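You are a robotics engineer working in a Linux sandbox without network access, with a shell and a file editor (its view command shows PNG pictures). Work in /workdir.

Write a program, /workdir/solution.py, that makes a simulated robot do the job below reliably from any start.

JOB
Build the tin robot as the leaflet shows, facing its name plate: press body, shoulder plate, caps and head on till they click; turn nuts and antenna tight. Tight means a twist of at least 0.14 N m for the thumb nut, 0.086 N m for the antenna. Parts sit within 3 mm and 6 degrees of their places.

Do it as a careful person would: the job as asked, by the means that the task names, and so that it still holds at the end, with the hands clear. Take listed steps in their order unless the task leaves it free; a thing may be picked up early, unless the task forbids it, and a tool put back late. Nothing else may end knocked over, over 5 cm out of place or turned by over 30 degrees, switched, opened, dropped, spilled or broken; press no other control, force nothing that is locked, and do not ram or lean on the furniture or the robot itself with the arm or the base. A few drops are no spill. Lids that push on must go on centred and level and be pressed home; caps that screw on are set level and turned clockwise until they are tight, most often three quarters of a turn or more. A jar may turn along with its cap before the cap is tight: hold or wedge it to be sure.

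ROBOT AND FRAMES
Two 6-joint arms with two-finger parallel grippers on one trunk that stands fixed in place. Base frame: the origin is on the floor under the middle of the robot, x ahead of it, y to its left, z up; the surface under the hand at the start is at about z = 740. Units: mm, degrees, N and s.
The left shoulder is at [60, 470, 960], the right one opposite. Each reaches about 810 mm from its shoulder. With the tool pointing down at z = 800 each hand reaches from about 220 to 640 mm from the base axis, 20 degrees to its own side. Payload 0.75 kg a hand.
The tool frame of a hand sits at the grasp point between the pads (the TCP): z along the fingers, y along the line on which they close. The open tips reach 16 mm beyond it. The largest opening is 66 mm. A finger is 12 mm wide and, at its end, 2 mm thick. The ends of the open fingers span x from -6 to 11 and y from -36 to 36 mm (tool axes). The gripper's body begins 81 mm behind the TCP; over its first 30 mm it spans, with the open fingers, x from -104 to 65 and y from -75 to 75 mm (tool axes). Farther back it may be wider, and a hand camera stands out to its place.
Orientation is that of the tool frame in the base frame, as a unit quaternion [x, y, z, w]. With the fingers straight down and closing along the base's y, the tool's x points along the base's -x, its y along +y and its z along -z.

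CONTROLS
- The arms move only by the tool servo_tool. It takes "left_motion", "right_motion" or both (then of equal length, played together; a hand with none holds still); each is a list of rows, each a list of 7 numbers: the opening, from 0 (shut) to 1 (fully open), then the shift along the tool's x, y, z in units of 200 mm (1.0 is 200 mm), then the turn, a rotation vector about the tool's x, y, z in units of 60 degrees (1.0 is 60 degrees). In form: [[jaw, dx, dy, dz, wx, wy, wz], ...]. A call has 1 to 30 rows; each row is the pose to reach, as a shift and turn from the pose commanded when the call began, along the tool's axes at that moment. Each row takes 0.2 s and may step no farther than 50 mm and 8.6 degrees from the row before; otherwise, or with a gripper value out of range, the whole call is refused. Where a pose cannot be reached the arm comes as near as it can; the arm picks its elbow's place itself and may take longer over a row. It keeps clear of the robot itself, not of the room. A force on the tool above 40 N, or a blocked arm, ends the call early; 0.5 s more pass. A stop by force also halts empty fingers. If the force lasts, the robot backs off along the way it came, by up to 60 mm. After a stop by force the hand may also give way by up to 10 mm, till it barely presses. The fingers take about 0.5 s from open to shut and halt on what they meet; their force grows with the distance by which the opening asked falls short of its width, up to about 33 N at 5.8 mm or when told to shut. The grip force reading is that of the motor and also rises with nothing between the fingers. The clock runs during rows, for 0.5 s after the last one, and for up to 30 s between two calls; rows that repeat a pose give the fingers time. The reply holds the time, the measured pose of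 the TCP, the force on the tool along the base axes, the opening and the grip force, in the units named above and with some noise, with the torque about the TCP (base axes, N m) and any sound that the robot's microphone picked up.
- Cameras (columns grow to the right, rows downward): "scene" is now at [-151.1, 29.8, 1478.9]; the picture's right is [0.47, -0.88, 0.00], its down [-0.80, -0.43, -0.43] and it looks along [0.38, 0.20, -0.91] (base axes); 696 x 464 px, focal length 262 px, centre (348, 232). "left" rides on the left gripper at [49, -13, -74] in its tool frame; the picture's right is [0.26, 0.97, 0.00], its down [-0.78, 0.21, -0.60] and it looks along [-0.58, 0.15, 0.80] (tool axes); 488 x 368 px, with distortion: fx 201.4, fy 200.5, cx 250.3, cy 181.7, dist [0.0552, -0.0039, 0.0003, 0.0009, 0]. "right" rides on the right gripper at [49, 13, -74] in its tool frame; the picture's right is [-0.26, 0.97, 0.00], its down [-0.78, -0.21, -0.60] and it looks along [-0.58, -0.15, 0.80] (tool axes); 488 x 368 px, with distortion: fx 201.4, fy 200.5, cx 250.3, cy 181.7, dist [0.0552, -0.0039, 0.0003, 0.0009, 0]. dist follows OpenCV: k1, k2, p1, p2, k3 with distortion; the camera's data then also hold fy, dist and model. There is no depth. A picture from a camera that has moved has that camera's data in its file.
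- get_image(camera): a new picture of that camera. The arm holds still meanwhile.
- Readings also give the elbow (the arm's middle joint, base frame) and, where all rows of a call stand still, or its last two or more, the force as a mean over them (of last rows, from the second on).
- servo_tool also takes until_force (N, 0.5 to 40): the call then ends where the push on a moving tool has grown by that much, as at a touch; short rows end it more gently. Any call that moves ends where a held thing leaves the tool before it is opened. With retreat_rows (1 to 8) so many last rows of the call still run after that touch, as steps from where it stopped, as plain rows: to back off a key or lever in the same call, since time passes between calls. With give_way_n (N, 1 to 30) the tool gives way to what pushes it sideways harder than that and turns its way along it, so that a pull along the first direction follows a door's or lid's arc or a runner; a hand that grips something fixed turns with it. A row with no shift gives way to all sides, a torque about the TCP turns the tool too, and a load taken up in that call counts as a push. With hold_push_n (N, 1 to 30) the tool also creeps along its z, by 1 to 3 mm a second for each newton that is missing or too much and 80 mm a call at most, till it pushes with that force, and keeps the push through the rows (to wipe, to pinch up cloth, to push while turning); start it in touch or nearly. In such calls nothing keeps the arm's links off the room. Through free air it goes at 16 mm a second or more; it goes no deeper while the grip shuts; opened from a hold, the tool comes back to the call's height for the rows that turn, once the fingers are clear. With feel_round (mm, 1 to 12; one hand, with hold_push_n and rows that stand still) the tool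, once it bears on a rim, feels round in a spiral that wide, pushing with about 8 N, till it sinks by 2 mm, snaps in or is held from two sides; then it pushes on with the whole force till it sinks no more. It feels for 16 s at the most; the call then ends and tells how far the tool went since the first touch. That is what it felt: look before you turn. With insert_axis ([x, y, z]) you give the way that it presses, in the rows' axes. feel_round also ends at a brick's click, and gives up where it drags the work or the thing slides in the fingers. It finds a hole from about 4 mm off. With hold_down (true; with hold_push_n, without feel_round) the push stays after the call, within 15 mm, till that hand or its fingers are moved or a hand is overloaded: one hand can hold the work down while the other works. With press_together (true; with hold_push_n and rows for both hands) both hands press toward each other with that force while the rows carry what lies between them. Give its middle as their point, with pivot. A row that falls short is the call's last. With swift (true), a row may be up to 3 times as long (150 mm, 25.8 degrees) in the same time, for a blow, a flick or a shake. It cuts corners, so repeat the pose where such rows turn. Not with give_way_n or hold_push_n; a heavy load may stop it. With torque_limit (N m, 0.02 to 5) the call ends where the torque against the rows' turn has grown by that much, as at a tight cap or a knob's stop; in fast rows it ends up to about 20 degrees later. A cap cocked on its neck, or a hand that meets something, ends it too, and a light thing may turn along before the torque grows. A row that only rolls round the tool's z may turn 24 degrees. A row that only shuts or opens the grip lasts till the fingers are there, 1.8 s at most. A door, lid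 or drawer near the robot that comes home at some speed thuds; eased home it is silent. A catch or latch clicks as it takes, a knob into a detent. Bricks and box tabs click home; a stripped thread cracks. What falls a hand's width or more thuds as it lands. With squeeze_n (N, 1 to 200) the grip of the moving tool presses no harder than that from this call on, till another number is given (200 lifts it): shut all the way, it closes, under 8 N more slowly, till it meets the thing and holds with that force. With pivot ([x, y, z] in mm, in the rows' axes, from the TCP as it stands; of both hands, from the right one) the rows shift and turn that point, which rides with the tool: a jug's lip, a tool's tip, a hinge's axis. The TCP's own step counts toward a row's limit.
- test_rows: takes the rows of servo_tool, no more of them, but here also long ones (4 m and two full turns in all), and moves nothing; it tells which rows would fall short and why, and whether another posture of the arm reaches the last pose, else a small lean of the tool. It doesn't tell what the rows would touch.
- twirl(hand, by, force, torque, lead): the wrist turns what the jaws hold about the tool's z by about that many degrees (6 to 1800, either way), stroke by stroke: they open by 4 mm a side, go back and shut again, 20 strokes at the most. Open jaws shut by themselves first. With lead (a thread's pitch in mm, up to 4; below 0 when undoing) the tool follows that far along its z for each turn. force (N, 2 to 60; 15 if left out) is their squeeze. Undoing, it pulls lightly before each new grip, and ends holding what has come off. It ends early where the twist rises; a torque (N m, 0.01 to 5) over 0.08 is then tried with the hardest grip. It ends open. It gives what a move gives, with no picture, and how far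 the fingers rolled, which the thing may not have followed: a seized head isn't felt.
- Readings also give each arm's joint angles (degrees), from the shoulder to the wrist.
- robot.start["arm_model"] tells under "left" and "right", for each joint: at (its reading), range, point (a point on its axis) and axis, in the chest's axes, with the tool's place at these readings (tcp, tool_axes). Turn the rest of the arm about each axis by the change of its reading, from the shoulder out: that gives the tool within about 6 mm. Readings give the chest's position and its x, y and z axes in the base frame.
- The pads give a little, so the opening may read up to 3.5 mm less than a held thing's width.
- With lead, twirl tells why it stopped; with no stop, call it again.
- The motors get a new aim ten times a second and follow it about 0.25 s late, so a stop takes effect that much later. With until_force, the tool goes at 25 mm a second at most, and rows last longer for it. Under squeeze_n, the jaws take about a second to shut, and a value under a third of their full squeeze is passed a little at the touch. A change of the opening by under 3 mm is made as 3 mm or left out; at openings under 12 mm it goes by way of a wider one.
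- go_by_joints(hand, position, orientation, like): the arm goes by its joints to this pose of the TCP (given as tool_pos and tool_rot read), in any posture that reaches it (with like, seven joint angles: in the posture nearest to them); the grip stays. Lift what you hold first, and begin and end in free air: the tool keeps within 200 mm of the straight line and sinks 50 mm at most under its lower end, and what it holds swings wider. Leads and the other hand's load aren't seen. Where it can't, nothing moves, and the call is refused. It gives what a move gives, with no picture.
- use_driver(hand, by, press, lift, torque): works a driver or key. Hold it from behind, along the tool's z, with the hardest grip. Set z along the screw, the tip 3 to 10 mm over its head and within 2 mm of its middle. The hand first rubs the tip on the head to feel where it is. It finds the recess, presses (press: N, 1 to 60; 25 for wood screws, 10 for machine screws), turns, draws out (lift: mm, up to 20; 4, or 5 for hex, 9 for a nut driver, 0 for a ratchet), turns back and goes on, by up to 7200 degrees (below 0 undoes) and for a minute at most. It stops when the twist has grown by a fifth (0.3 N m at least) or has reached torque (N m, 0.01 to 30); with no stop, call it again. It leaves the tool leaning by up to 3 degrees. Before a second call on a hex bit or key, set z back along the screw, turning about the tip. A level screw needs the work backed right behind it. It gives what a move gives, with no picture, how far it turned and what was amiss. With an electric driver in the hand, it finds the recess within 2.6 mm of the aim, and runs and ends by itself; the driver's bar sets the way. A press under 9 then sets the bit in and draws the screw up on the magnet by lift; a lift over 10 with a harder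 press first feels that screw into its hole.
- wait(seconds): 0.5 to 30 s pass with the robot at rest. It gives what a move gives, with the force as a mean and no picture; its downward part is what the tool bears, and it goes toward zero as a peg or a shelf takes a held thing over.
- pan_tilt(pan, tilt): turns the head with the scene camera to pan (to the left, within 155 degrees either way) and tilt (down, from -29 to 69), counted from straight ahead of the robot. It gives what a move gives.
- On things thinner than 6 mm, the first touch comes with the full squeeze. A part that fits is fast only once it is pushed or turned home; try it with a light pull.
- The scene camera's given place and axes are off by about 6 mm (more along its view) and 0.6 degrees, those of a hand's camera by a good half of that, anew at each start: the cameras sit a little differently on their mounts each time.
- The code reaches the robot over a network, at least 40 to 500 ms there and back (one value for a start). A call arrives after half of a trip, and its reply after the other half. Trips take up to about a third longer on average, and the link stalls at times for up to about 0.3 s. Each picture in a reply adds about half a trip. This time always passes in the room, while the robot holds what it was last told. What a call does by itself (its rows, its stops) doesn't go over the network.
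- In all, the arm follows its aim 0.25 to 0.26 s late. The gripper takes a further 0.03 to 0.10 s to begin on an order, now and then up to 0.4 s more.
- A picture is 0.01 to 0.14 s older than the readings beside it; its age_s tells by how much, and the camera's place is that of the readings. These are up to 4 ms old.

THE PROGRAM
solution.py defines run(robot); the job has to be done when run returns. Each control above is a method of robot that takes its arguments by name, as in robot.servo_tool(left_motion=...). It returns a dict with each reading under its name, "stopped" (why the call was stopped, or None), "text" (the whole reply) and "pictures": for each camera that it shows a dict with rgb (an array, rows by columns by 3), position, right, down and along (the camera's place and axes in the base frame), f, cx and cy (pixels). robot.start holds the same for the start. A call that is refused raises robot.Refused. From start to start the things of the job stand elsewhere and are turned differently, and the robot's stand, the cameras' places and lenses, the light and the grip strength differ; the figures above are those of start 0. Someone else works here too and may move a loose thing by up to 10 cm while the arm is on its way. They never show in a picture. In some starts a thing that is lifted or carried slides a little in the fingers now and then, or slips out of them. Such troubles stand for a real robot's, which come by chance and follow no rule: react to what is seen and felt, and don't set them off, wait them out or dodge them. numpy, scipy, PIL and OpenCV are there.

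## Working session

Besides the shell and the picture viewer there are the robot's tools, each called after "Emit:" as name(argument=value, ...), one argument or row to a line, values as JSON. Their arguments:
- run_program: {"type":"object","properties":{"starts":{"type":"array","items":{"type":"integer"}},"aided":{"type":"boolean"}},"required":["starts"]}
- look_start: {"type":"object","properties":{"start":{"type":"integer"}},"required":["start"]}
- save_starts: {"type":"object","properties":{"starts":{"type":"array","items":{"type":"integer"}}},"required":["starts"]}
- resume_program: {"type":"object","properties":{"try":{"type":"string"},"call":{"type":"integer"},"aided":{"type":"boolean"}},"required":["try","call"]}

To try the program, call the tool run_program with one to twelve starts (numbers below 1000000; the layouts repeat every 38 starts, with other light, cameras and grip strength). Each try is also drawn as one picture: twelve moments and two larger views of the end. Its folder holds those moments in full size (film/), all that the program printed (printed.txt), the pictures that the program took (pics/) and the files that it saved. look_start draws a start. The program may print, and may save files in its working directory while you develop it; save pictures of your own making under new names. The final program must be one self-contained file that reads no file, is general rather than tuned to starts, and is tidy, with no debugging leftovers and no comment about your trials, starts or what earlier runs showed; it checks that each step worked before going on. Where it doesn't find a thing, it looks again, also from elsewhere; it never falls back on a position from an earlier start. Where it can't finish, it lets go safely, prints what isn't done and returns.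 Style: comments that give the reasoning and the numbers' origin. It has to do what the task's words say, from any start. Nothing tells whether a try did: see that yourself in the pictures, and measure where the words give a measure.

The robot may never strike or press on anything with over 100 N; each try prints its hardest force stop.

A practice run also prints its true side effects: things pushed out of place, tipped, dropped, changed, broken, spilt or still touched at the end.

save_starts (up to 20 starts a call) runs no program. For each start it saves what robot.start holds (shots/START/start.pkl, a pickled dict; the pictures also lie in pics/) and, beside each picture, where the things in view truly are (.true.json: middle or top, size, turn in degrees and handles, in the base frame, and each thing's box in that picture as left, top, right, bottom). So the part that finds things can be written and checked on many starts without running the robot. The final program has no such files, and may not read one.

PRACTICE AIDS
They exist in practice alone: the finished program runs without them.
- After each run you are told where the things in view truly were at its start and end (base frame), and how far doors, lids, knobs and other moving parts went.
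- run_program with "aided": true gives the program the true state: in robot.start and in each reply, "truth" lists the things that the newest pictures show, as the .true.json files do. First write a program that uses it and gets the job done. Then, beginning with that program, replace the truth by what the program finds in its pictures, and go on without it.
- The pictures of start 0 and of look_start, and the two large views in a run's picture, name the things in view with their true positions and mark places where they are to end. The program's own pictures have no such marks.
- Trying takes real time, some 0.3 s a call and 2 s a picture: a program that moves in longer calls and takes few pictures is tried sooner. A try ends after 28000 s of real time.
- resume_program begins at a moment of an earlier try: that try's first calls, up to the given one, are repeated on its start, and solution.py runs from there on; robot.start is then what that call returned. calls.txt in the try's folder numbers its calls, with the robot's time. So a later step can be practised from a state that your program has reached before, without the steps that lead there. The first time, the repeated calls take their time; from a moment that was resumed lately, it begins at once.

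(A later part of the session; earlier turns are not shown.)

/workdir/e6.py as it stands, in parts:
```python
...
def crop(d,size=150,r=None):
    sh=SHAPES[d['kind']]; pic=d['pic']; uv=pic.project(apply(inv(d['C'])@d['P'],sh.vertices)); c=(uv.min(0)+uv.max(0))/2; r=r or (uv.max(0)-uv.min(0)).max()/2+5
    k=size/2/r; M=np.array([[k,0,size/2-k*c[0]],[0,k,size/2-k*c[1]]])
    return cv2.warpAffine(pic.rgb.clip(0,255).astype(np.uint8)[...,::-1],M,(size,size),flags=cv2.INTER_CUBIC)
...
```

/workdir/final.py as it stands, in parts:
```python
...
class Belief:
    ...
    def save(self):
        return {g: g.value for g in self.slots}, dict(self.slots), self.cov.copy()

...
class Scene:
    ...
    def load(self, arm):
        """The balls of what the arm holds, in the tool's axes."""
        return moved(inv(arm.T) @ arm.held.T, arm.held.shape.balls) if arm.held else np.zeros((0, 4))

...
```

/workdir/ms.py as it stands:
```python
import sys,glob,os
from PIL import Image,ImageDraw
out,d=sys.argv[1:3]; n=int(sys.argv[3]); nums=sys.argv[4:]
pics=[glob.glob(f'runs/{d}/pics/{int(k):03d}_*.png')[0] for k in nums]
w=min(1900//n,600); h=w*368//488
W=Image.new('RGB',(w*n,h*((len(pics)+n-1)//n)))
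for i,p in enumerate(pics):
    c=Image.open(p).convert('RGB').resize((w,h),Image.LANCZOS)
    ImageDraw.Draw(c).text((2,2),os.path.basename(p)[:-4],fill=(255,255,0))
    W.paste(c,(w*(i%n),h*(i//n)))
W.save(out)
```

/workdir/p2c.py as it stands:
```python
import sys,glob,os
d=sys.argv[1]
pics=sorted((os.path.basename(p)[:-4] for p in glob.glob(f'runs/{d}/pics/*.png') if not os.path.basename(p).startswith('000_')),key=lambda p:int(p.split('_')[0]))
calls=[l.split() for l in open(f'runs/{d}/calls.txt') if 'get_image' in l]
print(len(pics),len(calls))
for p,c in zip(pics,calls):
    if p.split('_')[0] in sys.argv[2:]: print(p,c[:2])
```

View /workdir/ev089a.png

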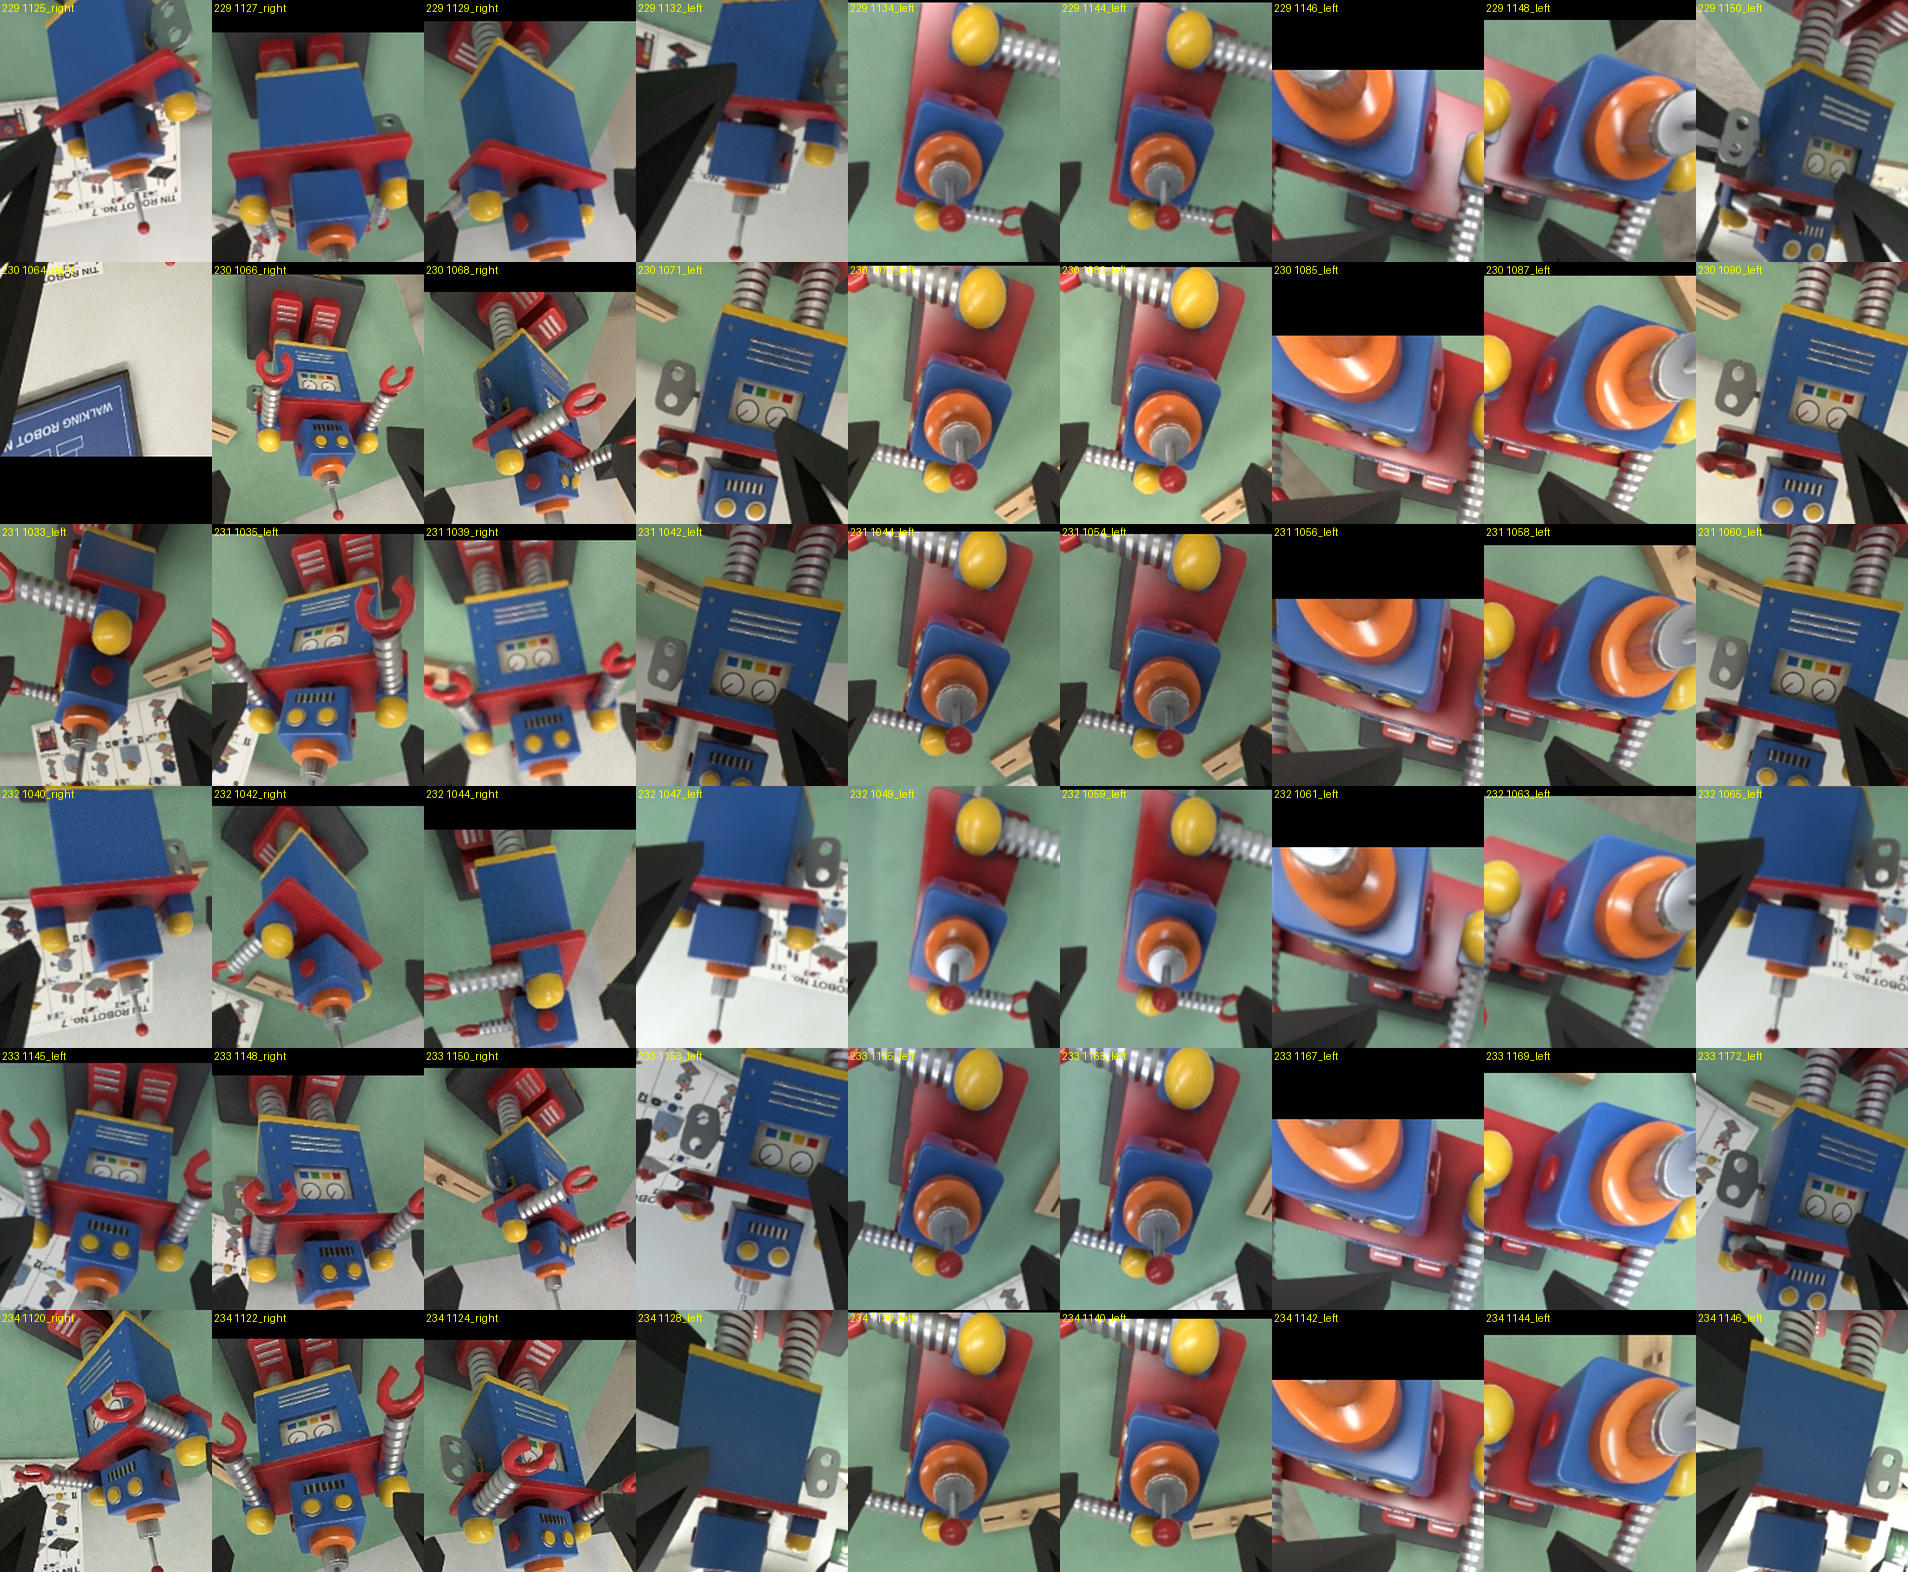

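View /workdir/ev089b.png

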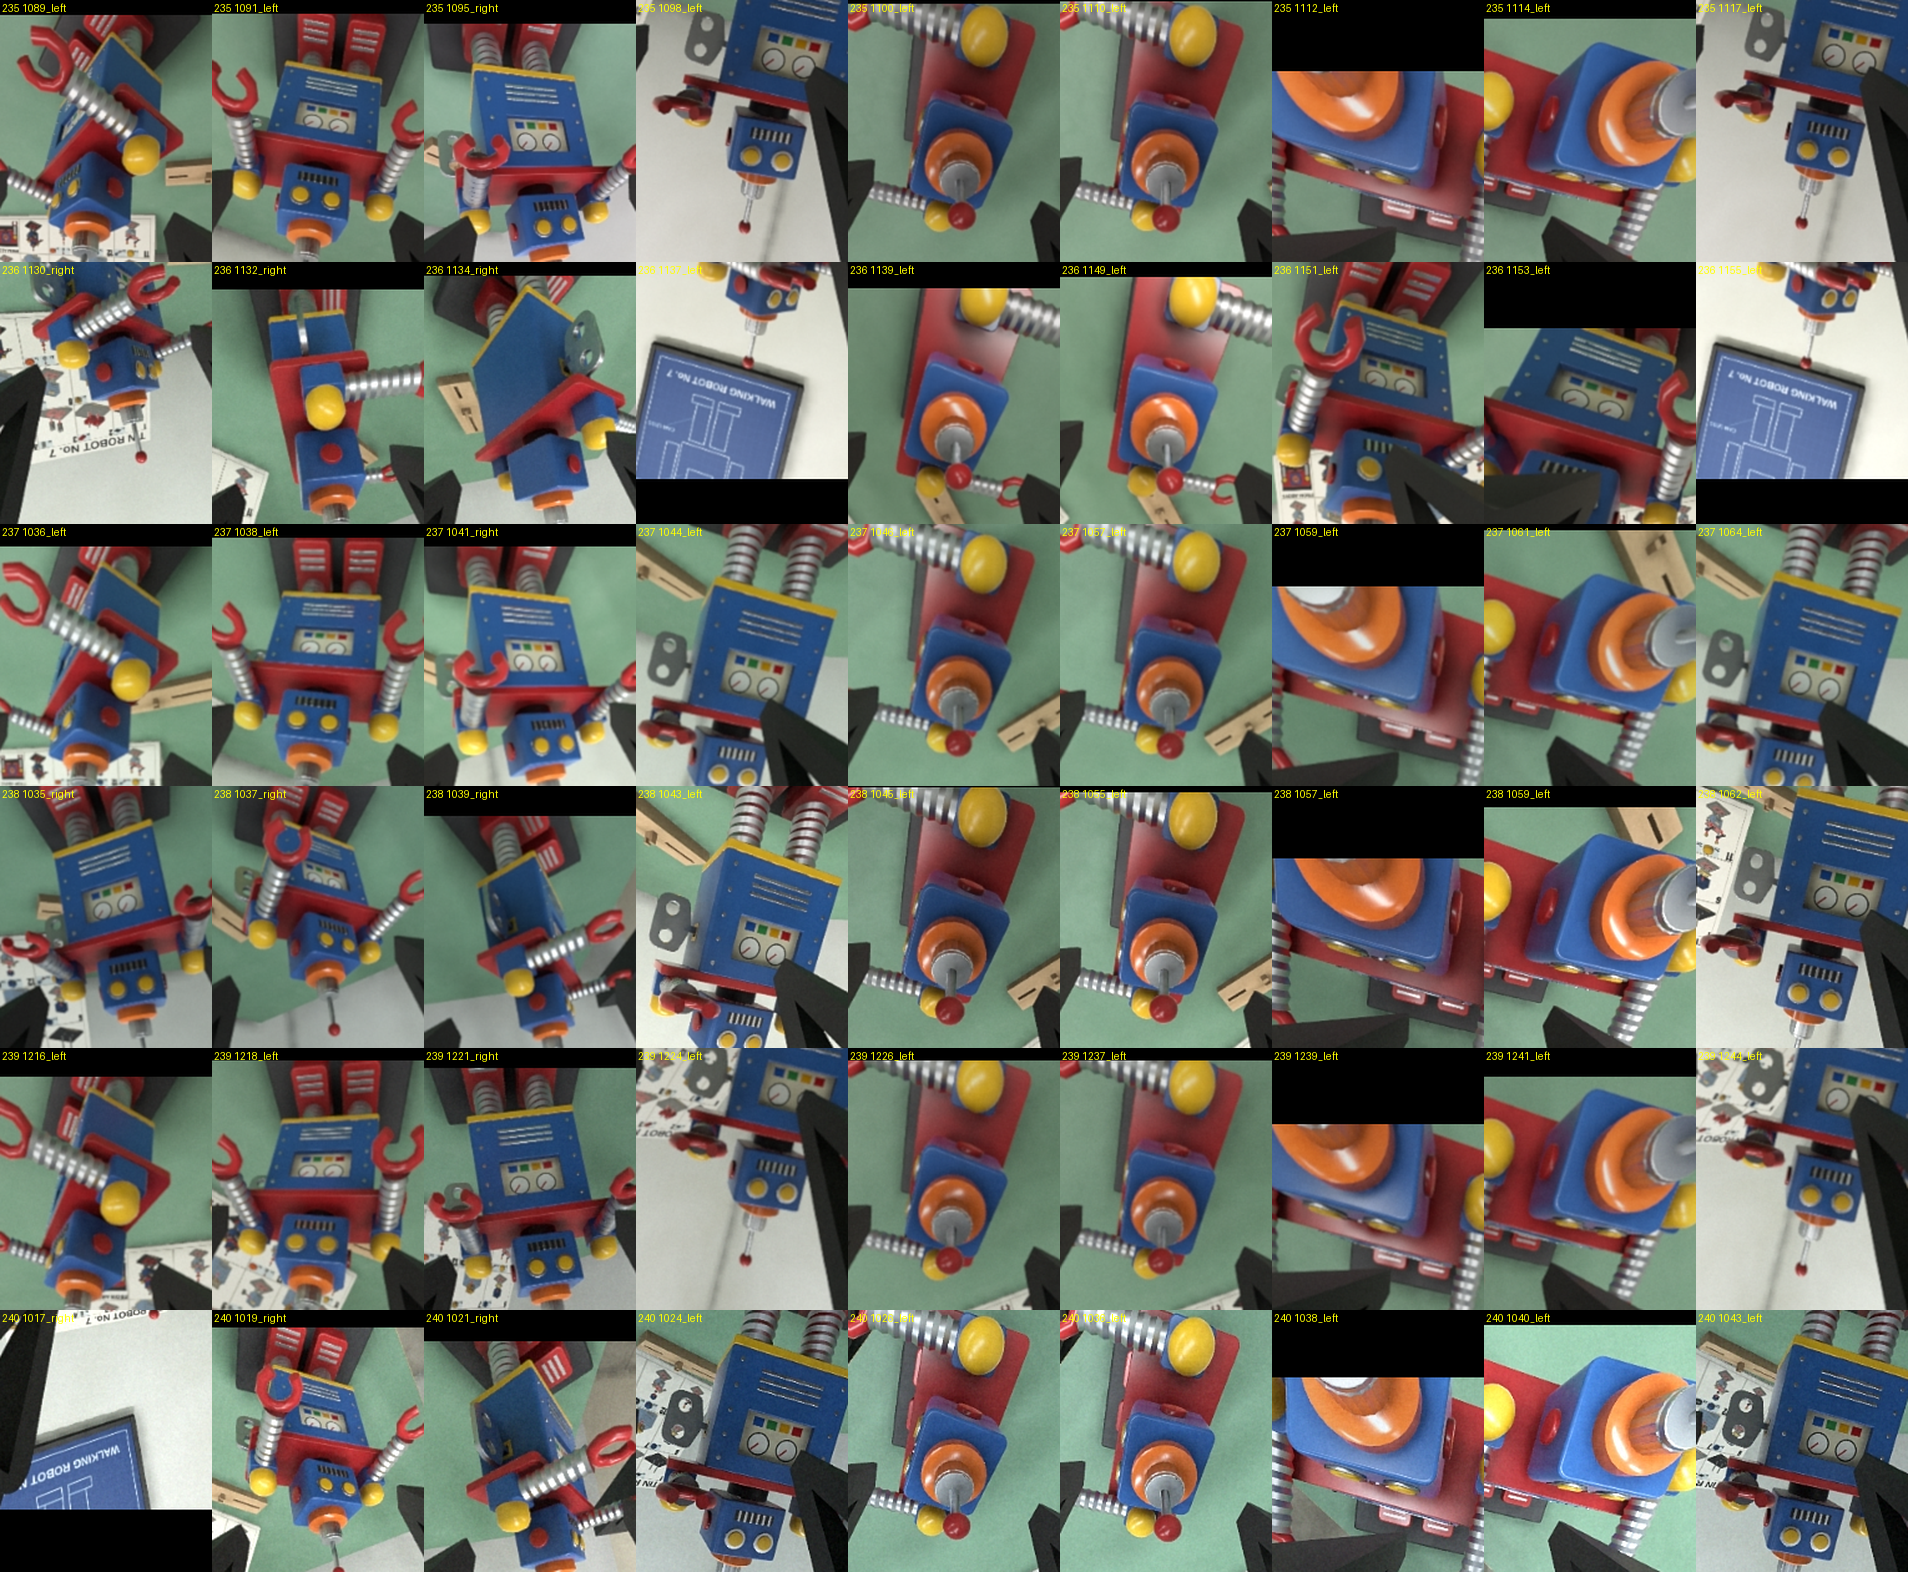

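```bash
cd /workdir && ls runs/089_start236/pics/*.png | xargs -n1 basename | sort -n | awk -F_ '$1>=300 && $1<=800 {printf "%s ", $0}' | sed 's/.png//g; s/_left/l/g; s/_right/r/g; s/_scene/S/g'
```

```text
304l 305r 309l 310r 313l 314r 317S 321l 325l 327l 334l 338l 340l 343l 344r 348l 349r 354l 364l 366l 370l 377l 383l 390l 396l 402l 409l 415l 425l 426S 430l 434l 436l 442l 446l 448l 452l 453r 456l 457r 461l 467l 474l 480l 486l 493l 499l 505l 515l 516S 520l 524l 527l 533l 535l 539l 541l 545l 546r 549l 550r 557l 558r 560S 564l 568l 570l 573l 574r 588l 589r 593l 596l 597r 610l 611r 615l 616r 619S 623l 627l 630r 633l 636l 637r 639l 640r 643l 644r 649l 650r 653l 654r 656S 660l 664l 667r 670l 673l 674r 678l 679r 683l 684r 686S 690l 706l 707S 709l 713l 715l 718l 719r 723l 724r 728l 729r 732l 733r 741l 742r 746S 750r 754r 756r 763l 767l 769l 773l 774r 779l 780r 783l 784r 788S 792r 796r 798r 
```

View /workdir/runs/089_start236/film.png

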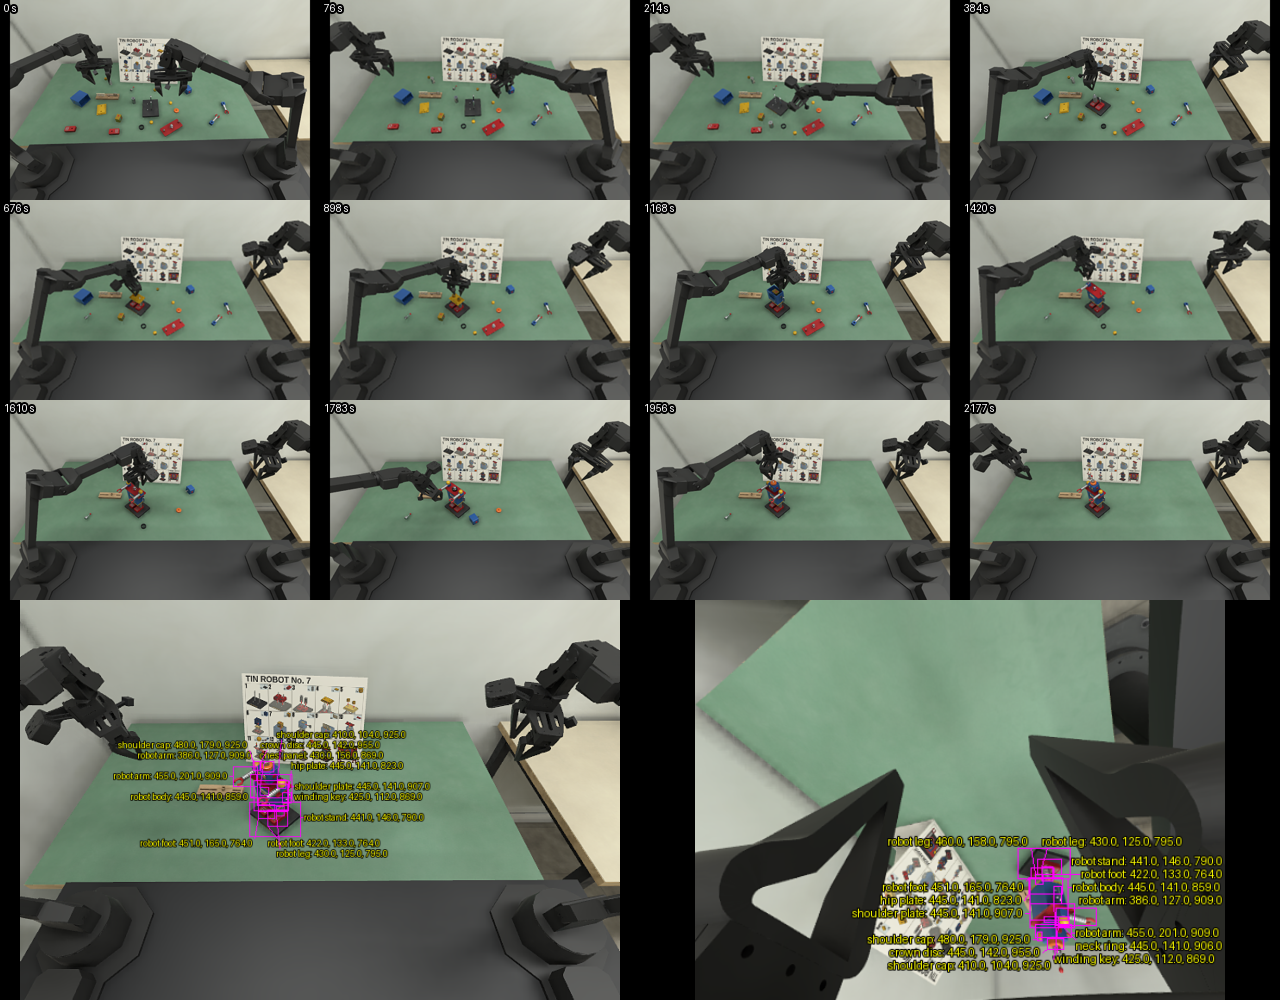

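```bash
cd /workdir && ls runs/089_start236/pics/*.png | xargs -n1 basename | sort -n | awk -F_ '$1>=800 {printf "%s ", $0}' | sed 's/.png//g; s/_left/l/g; s/_right/r/g; s/_scene/S/g'; python ms.py m1.png 089_start236 6 343 344 348 349 354 364 366 370 377 686 690 706 707 709 713 715 718 719
```

```text
805l 809l 811l 815l 816r 820l 821r 824l 825r 828S 832l 836l 838l 841l 842r 846l 847r 853l 854r 856S 860r 864r 866r 874l 878l 880l 884l 885r 889l 890r 895l 896r 898S 902l 906l 908l 911l 912r 917l 918r 921l 922r 924S 928r 932r 934r 943l 947l 964l 965S 968S 970l 972l 976r 980r 983r 991l 995l 997l 1000l 1001r 1004l 1005r 1012l 1013r 1015S 1019r 1023r 1025r 1033l 1037l 1039l 1043l 1044r 1047l 1048r 1051l 1052r 1054S 1059l 1063l 1065l 1071l 1075l 1077l 1080l 1081r 1084l 1085r 1089l 1095l 1101l 1108l 1117l 1121l 1123l 1125l 1127l 1130r 1132r 1134r 1137l 1139l 1149l 1151l 1153l 1155l 
```

View /workdir/m1.png

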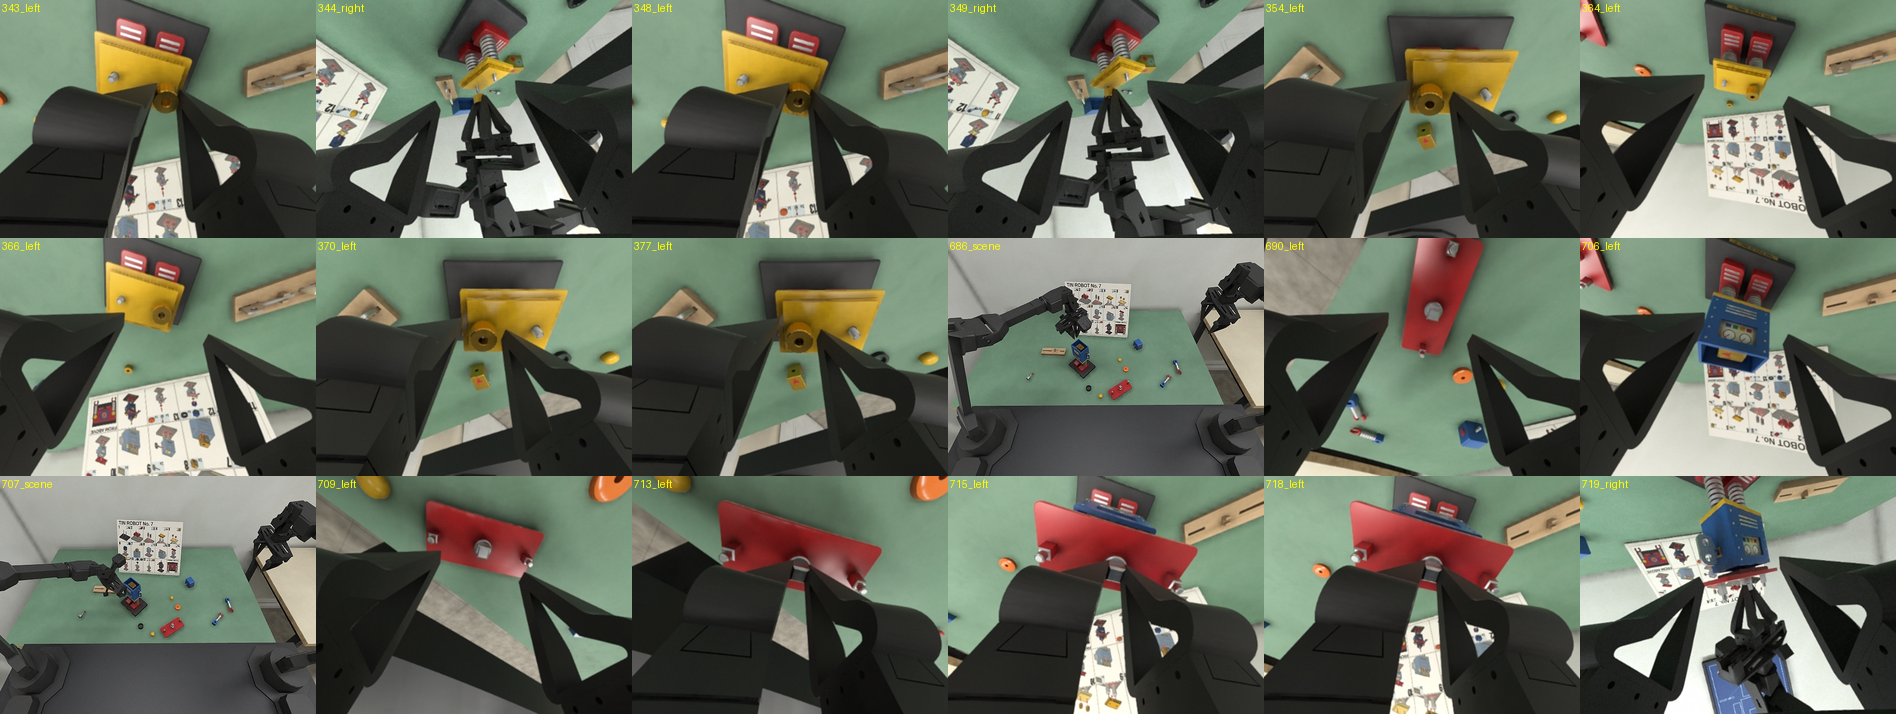

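```bash
cd /workdir && python p2c.py 089_start236 354 364 947 964; python ms.py m1.png 089_start236 4 924 928 932 934 943 947 964 965 968 970 972 976; python p2c.py 082_start221 434 440 446; sed -n '318,345p' runs/089_start236/calls.txt | tr '\n' ';'
```

```text
339 339
354_left ['312', '579.4']
364_left ['322', '595.4']
947_left ['890', '1704.7']
964_left ['906', '1781.7']
409 409
434_left ['391', '683.3']
440_left ['397', '697.5']
446_left ['403', '711.0']
318 587.7 s go_by_joints;319 592.7 s servo_tool;320 593.7 s servo_tool;321 595.1 s servo_tool;322 595.4 s get_image;323 597.3 s servo_tool;324 597.6 s get_image;325 600.7 s servo_tool;326 601.7 s servo_tool;327 604.1 s servo_tool;328 604.4 s get_image;329 606.7 s servo_tool;330 608.1 s servo_tool;331 612.7 s servo_tool;332 613.9 s servo_tool;333 617.3 s servo_tool;334 617.6 s get_image;335 619.9 s servo_tool;336 621.3 s servo_tool;337 627.5 s servo_tool;338 628.7 s servo_tool;339 632.1 s servo_tool;340 632.4 s get_image;341 634.6 s servo_tool;342 636.0 s servo_tool;343 640.6 s servo_tool;344 641.8 s servo_tool;345 645.2 s servo_tool;
```

View /workdir/m1.png

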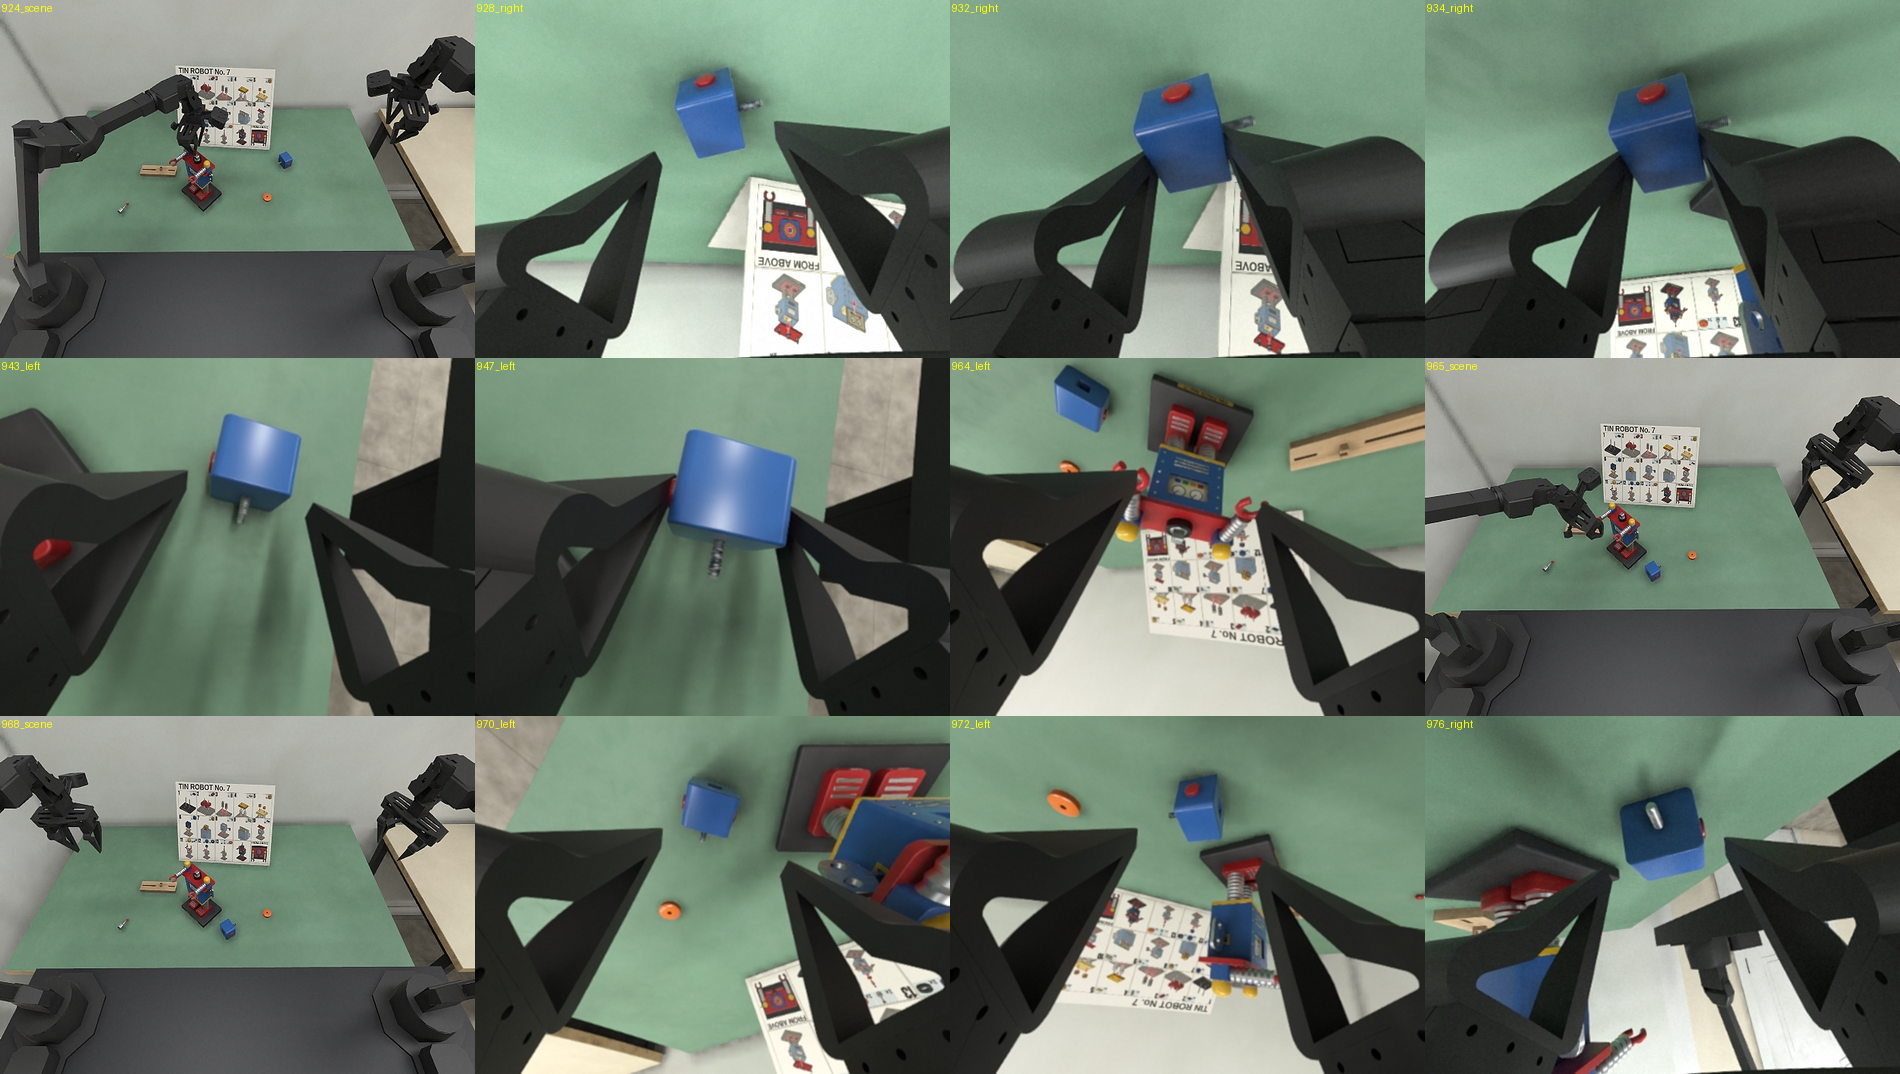

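```bash
cd /workdir && cat > solution.py <<'E'
def run(robot):
    print(robot.start['text'])
    for cam in ('left', 'right', 'scene'):
        r = robot.get_image(camera=cam)
        print(cam, [(t['name'], t['centre'], t['yaw'], t['tilt']) for t in r.get('truth', []) if 'nut' in t['name'] or 'hip' in t['name'] or 'stand' in t['name']])
    print(robot.wait(seconds=1)['text'])
E
python - <<'E'
import json,glob
for f in sorted(glob.glob('/workdir/runs/07[03]_*/final.json'))[:30]:
    T=json.load(open(f)); k=[t for t in T if t['name']=='winding key']; b=[t for t in T if t['name']=='robot body']
    if k and b: print(f[14:28],k[0]['tilt'],k[0]['yaw']-b[0]['yaw'],k[0]['centre'][2])
E
```

```text
070_start118/f 3 -1.0 869.0
070_start124/f 0 -64.0 763.0
070_start125/f 3 0.0 869.0
070_start126/f 3 -1.0 869.0
070_start139/f 0 -199.0 763.0
070_start143/f 3 0.0 869.0
070_start145/f 0 -207.0 763.0
070_start146/f 3 -1.0 869.0
070_start147/f 3 0.0 869.0
070_start151/f 3 -1.0 869.0
070_start3010/ 3 -1.0 869.0
070_start5025/ 3 1.0 869.0
073_start152/f 3 0.0 869.0
073_start160/f 3 -1.0 869.0
073_start161/f 3 0.0 869.0
073_start162/f 3 2.0 869.0
073_start164/f 3 0.0 869.0
073_start171/f 3 -1.0 869.0
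073_start177/f 3 0.0 869.0
073_start181/f 3 0.0 869.0
073_start183/f 3 0.0 869.0
073_start189/f 3 0.0 869.0
```

Emit:
resume_program(
  try="089_start236",
  call=314,
  aided=true,
)

```text
start 236: the program ran to its end; ended at 586 s after 4 calls; force stops 0; side effects: tin nut0 is still touched; picture: runs/090_start236/film.png
truly, at the start (base frame, mm): robot stand middle [440.0, 47.0, 790.0], turned -178.0 degrees; robot foot middle [280.0, 247.0, 748.0], turned 2.0 degrees; robot leg middle [675.0, 343.0, 763.0], turned -72.0 degrees; robot foot middle [303.0, 498.0, 748.0], turned -178.0 degrees; robot leg middle [492.0, 156.0, 763.0], turned -93.0 degrees; hip plate middle [442.0, 355.0, 745.0], turned -169.0 degrees; spring motor middle [363.0, 233.0, 757.0], turned -15.0 degrees; chest panel middle [546.0, 376.0, 761.0], turned -93.0 degrees; winding key middle [543.0, 302.0, 763.0], turned -93.0 degrees; robot arm middle [426.0, -418.0, 748.0], turned -87.0 degrees; robot arm middle [344.0, -331.0, 748.0], turned 44.0 degrees; neck ring middle [306.0, 98.0, 745.0], turned -3.0 degrees; crown disc middle [418.0, -113.0, 745.0], turned -37.0 degrees; thumb nut middle [725.0, 387.0, 747.0], turned -173.0 degrees; thumb nut middle [598.0, 20.0, 747.0], turned 55.0 degrees; robot body middle [514.0, 499.0, 768.0], turned 151.0 degrees
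truly, at the end (base frame, mm): robot stand middle [452.0, 142.0, 790.0], turned -126.0 degrees; robot foot middle [435.0, 127.0, 764.0], turned -126.0 degrees; robot leg middle [444.0, 120.0, 795.0], turned -175.0 degrees; robot foot middle [461.0, 162.0, 764.0], turned -126.0 degrees; robot leg middle [470.0, 156.0, 795.0], turned -163.0 degrees; hip plate middle [458.0, 138.0, 823.0], turned 54.0 degrees; spring motor middle [363.0, 233.0, 757.0], turned -15.0 degrees; chest panel middle [546.0, 376.0, 761.0], turned -93.0 degrees; winding key middle [543.0, 302.0, 763.0], turned -93.0 degrees; robot arm middle [426.0, -418.0, 748.0], turned -87.0 degrees; robot arm middle [344.0, -331.0, 748.0], turned 44.0 degrees; neck ring middle [306.0, 98.0, 745.0], turned -3.0 degrees; crown disc middle [418.0, -113.0, 745.0], turned -37.0 degrees; thumb nut middle [470.0, 156.0, 842.0], turned -99.0 degrees; thumb nut middle [598.0, 20.0, 747.0], turned 55.0 degrees; robot body middle [514.0, 499.0, 768.0], turned 151.0 degrees
time_s: 582.8
left_tool_pos: [473.8, 149.5, 864.4]
left_tool_rot: [0.885, -0.464, 0.019, -0.029]
left_contact_force: [-2.7, -0.7, 5.7]
left_mean force: [-1.57, 0.02, 8.15]
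left_ft_torque: [0.01, 0.13, 0.04]
left_opening: 6.2
left_gripper_force: 0.8
left_joint angles: [39.2, 38.4, 0.0, 69.9, -3.9, 70.1, 165.1]
left_elbow: [241.1, 323.0, 1158.0]
right_tool_pos: [374.1, -414.5, 1080.0]
right_tool_rot: [-0.691, 0.72, -0.037, 0.053]
right_contact_force: [3.2, 1.6, 1.2]
right_mean force: [4.2, 1.12, 1.7]
right_ft_torque: [0.04, 0.02, -0.01]
right_opening: 66.0
right_gripper_force: 0.0
right_joint angles: [10.1, -12.5, 0.0, 100.1, -0.1, 84.9, -77.5]
right_elbow: [53.0, -471.0, 1266.1]
left joints allow a turn about the tool's z of: [340.0, -10.0]
chest position: [-0.2, 0.0, 960.2]
chest axes: [[1.0, 0.0, 0.0001], [0.0, 1.0, 0.0], [-0.0001, 0.0, 1.0]]
head pan, tilt: [-0.1, 50.0]
left [('robot stand', [452.0, 142.0, 790.0], -126.0, 0), ('hip plate', [458.0, 138.0, 823.0], 54.0, 0), ('thumb nut', [470.0, 156.0, 842.0], -99.0, 0), ('thumb nut', [598.0, 20.0, 747.0], 55.0, 0)]
right [('robot stand', [452.0, 142.0, 790.0], -126.0, 0), ('hip plate', [458.0, 138.0, 823.0], 54.0, 0), ('thumb nut', [470.0, 156.0, 842.0], -99.0, 0), ('thumb nut', [598.0, 20.0, 747.0], 55.0, 0)]
scene [('robot stand', [452.0, 142.0, 790.0], -126.0, 0), ('hip plate', [458.0, 138.0, 823.0], 54.0, 0), ('thumb nut', [470.0, 156.0, 842.0], -99.0, 0), ('thumb nut', [598.0, 20.0, 747.0], 55.0, 0)]
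time_s: 586.0
left_tool_pos: [473.4, 148.8, 864.3]
left_tool_rot: [0.885, -0.464, 0.02, -0.029]
left_contact_force: [-1.2, -1.8, 9.6]
left_mean force: [-0.09, -1.95, 9.05]
left_ft_torque: [0.01, 0.15, -0.01]
left_opening: 0.0
left_gripper_force: 5.2
left_joint angles: [39.2, 38.4, 0.0, 70.0, -3.9, 70.1, 165.2]
left_elbow: [240.1, 323.1, 1158.0]
right_tool_pos: [373.9, -414.7, 1079.8]
right_tool_rot: [-0.69, 0.721, -0.037, 0.053]
right_contact_force: [2.9, 0.7, 1.0]
right_mean force: [3.33, 1.07, 1.13]
right_ft_torque: [0.08, 0.02, 0.01]
right_opening: 66.0
right_gripper_force: 0.1
right_joint angles: [10.0, -12.5, 0.0, 100.2, -0.1, 84.9, -77.5]
right_elbow: [53.0, -471.0, 1266.1]
chest position: [-0.3, 0.0, 960.2]
chest axes: [[1.0, 0.0, 0.0002], [0.0, 1.0, 0.0], [-0.0002, 0.0, 1.0]]
head pan, tilt: [-0.1, 50.0]
```

```bash
cd /workdir && cp final.py solution.py; ls runs/090_start236/pics; python - <<'E'
from PIL import Image
import glob
ps=['/workdir/runs/089_start236/pics/354_left.png']+sorted(glob.glob('/workdir/runs/090_start236/pics/*_left.png'))[-1:]
W=Image.new('RGB',(1600,700))
for i,p in enumerate(ps):
    W.paste(Image.open(p).convert('RGB').crop((150,70,350,245)).resize((800,700),Image.LANCZOS),(800*i,0))
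W.save('/workdir/m1.png')
E
```

```text
360_left.json
360_left.png
361_right.json
361_right.png
362_scene.json
362_scene.png
```

View /workdir/m1.png

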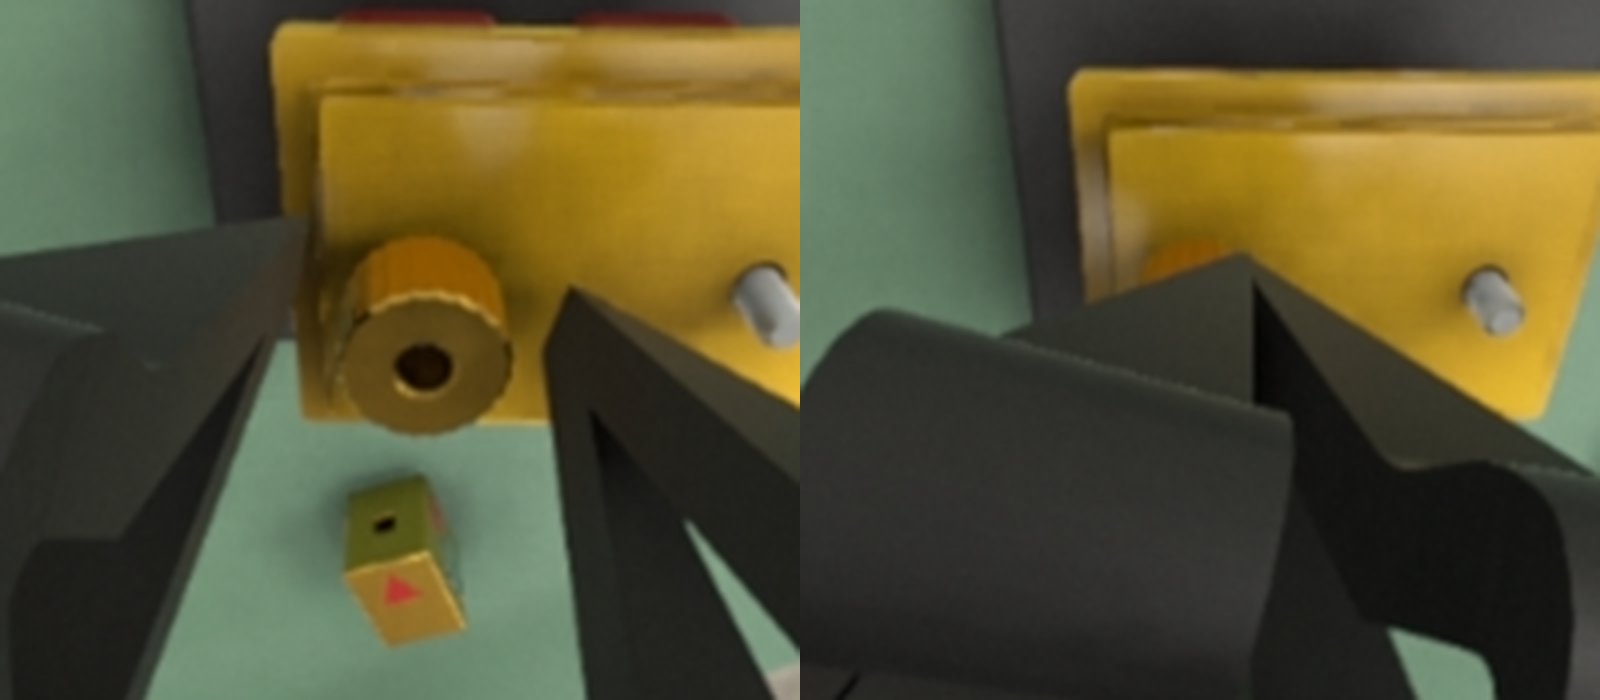

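```bash
cd /workdir && python - <<'E'
import json,numpy as np
np.set_printoptions(precision=2,suppress=True)
def cam(p):
    j=json.load(open(p)); return j
for p in ['089_start236/pics/343_left','089_start236/pics/348_left','089_start236/pics/354_left','090_start236/pics/360_left','089_start236/pics/370_left','089_start236/pics/377_left','089_start236/pics/383_left',
          '082_start221/pics/424_left','082_start221/pics/428_left','082_start221/pics/434_left','082_start221/pics/440_left','082_start221/pics/446_left','082_start221/pics/453_left']:
    j=cam('runs/'+p+'.json'); 
    R=np.c_[j['right'],j['down'],j['along']]; Rm=np.c_[[0.26,0.97,0],[-0.78,0.21,-0.60],[-0.58,0.15,0.80]]
    U,_,V=np.linalg.svd(Rm); Rm=U@V
    Rt=R@Rm.T; t=np.array(j['position'])-Rt@np.array([49,-13,-74])
    print(p[4:],t,Rt[:,2],Rt[:,1])
E
sed -n '300,322p' runs/089_start236/calls.txt | tr '\n' ';'; grep -n "def sag_and_drag" -A22 src/d_kin.py
```

```text
start236/pics/343_left [472.1  155.64 863.52] [ 0.    0.07 -1.  ] [0.66 0.75 0.06]
start236/pics/348_left [472.71 154.12 853.62] [ 0.    0.07 -1.  ] [0.66 0.75 0.06]
start236/pics/354_left [470.06 154.88 848.34] [-0.01  0.07 -1.  ] [-0.82 -0.57 -0.04]
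start236/pics/360_left [473.03 148.5  864.96] [ 0.06  0.03 -1.  ] [-0.82 -0.57 -0.07]
start236/pics/370_left [471.43 155.5  852.33] [ 0.03  0.05 -1.  ] [-0.82 -0.57 -0.06]
start236/pics/377_left [471.44 155.88 850.77] [ 0.04  0.06 -1.  ] [-0.82 -0.56 -0.06]
start236/pics/383_left [471.21 155.73 850.07] [ 0.04  0.05 -1.  ] [-0.83 -0.56 -0.06]
start221/pics/424_left [426.77 172.38 867.23] [-0.   -0.01 -1.  ] [ 0.7   0.71 -0.01]
start221/pics/428_left [426.22 172.69 854.82] [-0.01 -0.01 -1.  ] [ 0.69  0.72 -0.01]
start221/pics/434_left [428.99 171.12 854.33] [ 0.   -0.02 -1.  ] [-0.81 -0.58  0.01]
start221/pics/440_left [430.64 169.23 856.49] [-0.02 -0.   -1.  ] [-0.81 -0.59  0.01]
start221/pics/446_left [429.6  169.7  856.02] [-0.02 -0.   -1.  ] [-0.81 -0.59  0.02]
start221/pics/453_left [429.55 169.54 855.49] [-0.02  0.   -1.  ] [-0.81 -0.58  0.02]
300 559.3 s servo_tool;301 565.0 s servo_tool;302 565.2 s get_image;303 565.7 s get_image;304 568.5 s servo_tool;305 570.1 s servo_tool;306 571.1 s servo_tool;307 571.4 s get_image;308 571.8 s get_image;309 573.3 s servo_tool;310 576.7 s servo_tool;311 579.1 s servo_tool;312 579.4 s get_image;313 581.4 s servo_tool;314 582.8 s servo_tool;315 584.0 s servo_tool;316 585.6 s servo_tool;317 586.7 s servo_tool;318 587.7 s go_by_joints;319 592.7 s servo_tool;320 593.7 s servo_tool;321 595.1 s servo_tool;322 595.4 s get_image;43:    def sag_and_drag(self, q):
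44-        """How far each joint settles from its command under the arm's weight, and how far friction makes it trail.
45-
46-        Both are in degrees, and grow with the levers of the elbow, the wrist and the tool about the joint."""
47-        T, axes, points = self.frames(q)
48-        masses = np.array([points[2], points[3], T[:3, 3]])
49-        levers = np.cross(masses[None] - points[:, None], axes[:, None])[..., 2] / 300
50-        load, elbow_load = levers[1] @ [0.3, 0.5, 0.5], levers[2] @ [0, 0.5, 0.5]
51-        return (np.array([0, 0.69 * load + 0.05, 0.5 * elbow_load + 0.1, 1.1 * levers[3, 2], 0.5 * levers[4, 2] + 0.08, 0]),
52-                np.array([0.34, 0.3 + 0.33 * abs(load), 0.5, 0.17, 0.1, 0.26]))
53-
54-    def solve(self, T):
55-        """The joint angles that reach the pose with the elbow up: one set for each way that the wrist can bend."""
56-        wrist = T[:3, 3] - T[:3, 2] * self.hand - self.shoulder
57-        span = np.linalg.norm(wrist)
58-        if not 60 < span < self.upper + self.fore - 1:
59-            return []
60-        lift = math.acos((self.upper ** 2 + span ** 2 - self.fore ** 2) / (2 * self.upper * span)) / RAD
61-        bend = math.acos((self.upper ** 2 + self.fore ** 2 - span ** 2) / (2 * self.upper * self.fore)) / RAD
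62-        waist = heading(wrist)
63-        shoulder, elbow = angle_between(wrist, Z) - lift - self.kink, 180 - bend + self.kink
64-        M = (turn(Z, waist) @ turn(Y, shoulder + elbow - 90))[:3, :3].T @ T[:3, :3]
65-        pitch = angle_between(M[:, 2], X)
```

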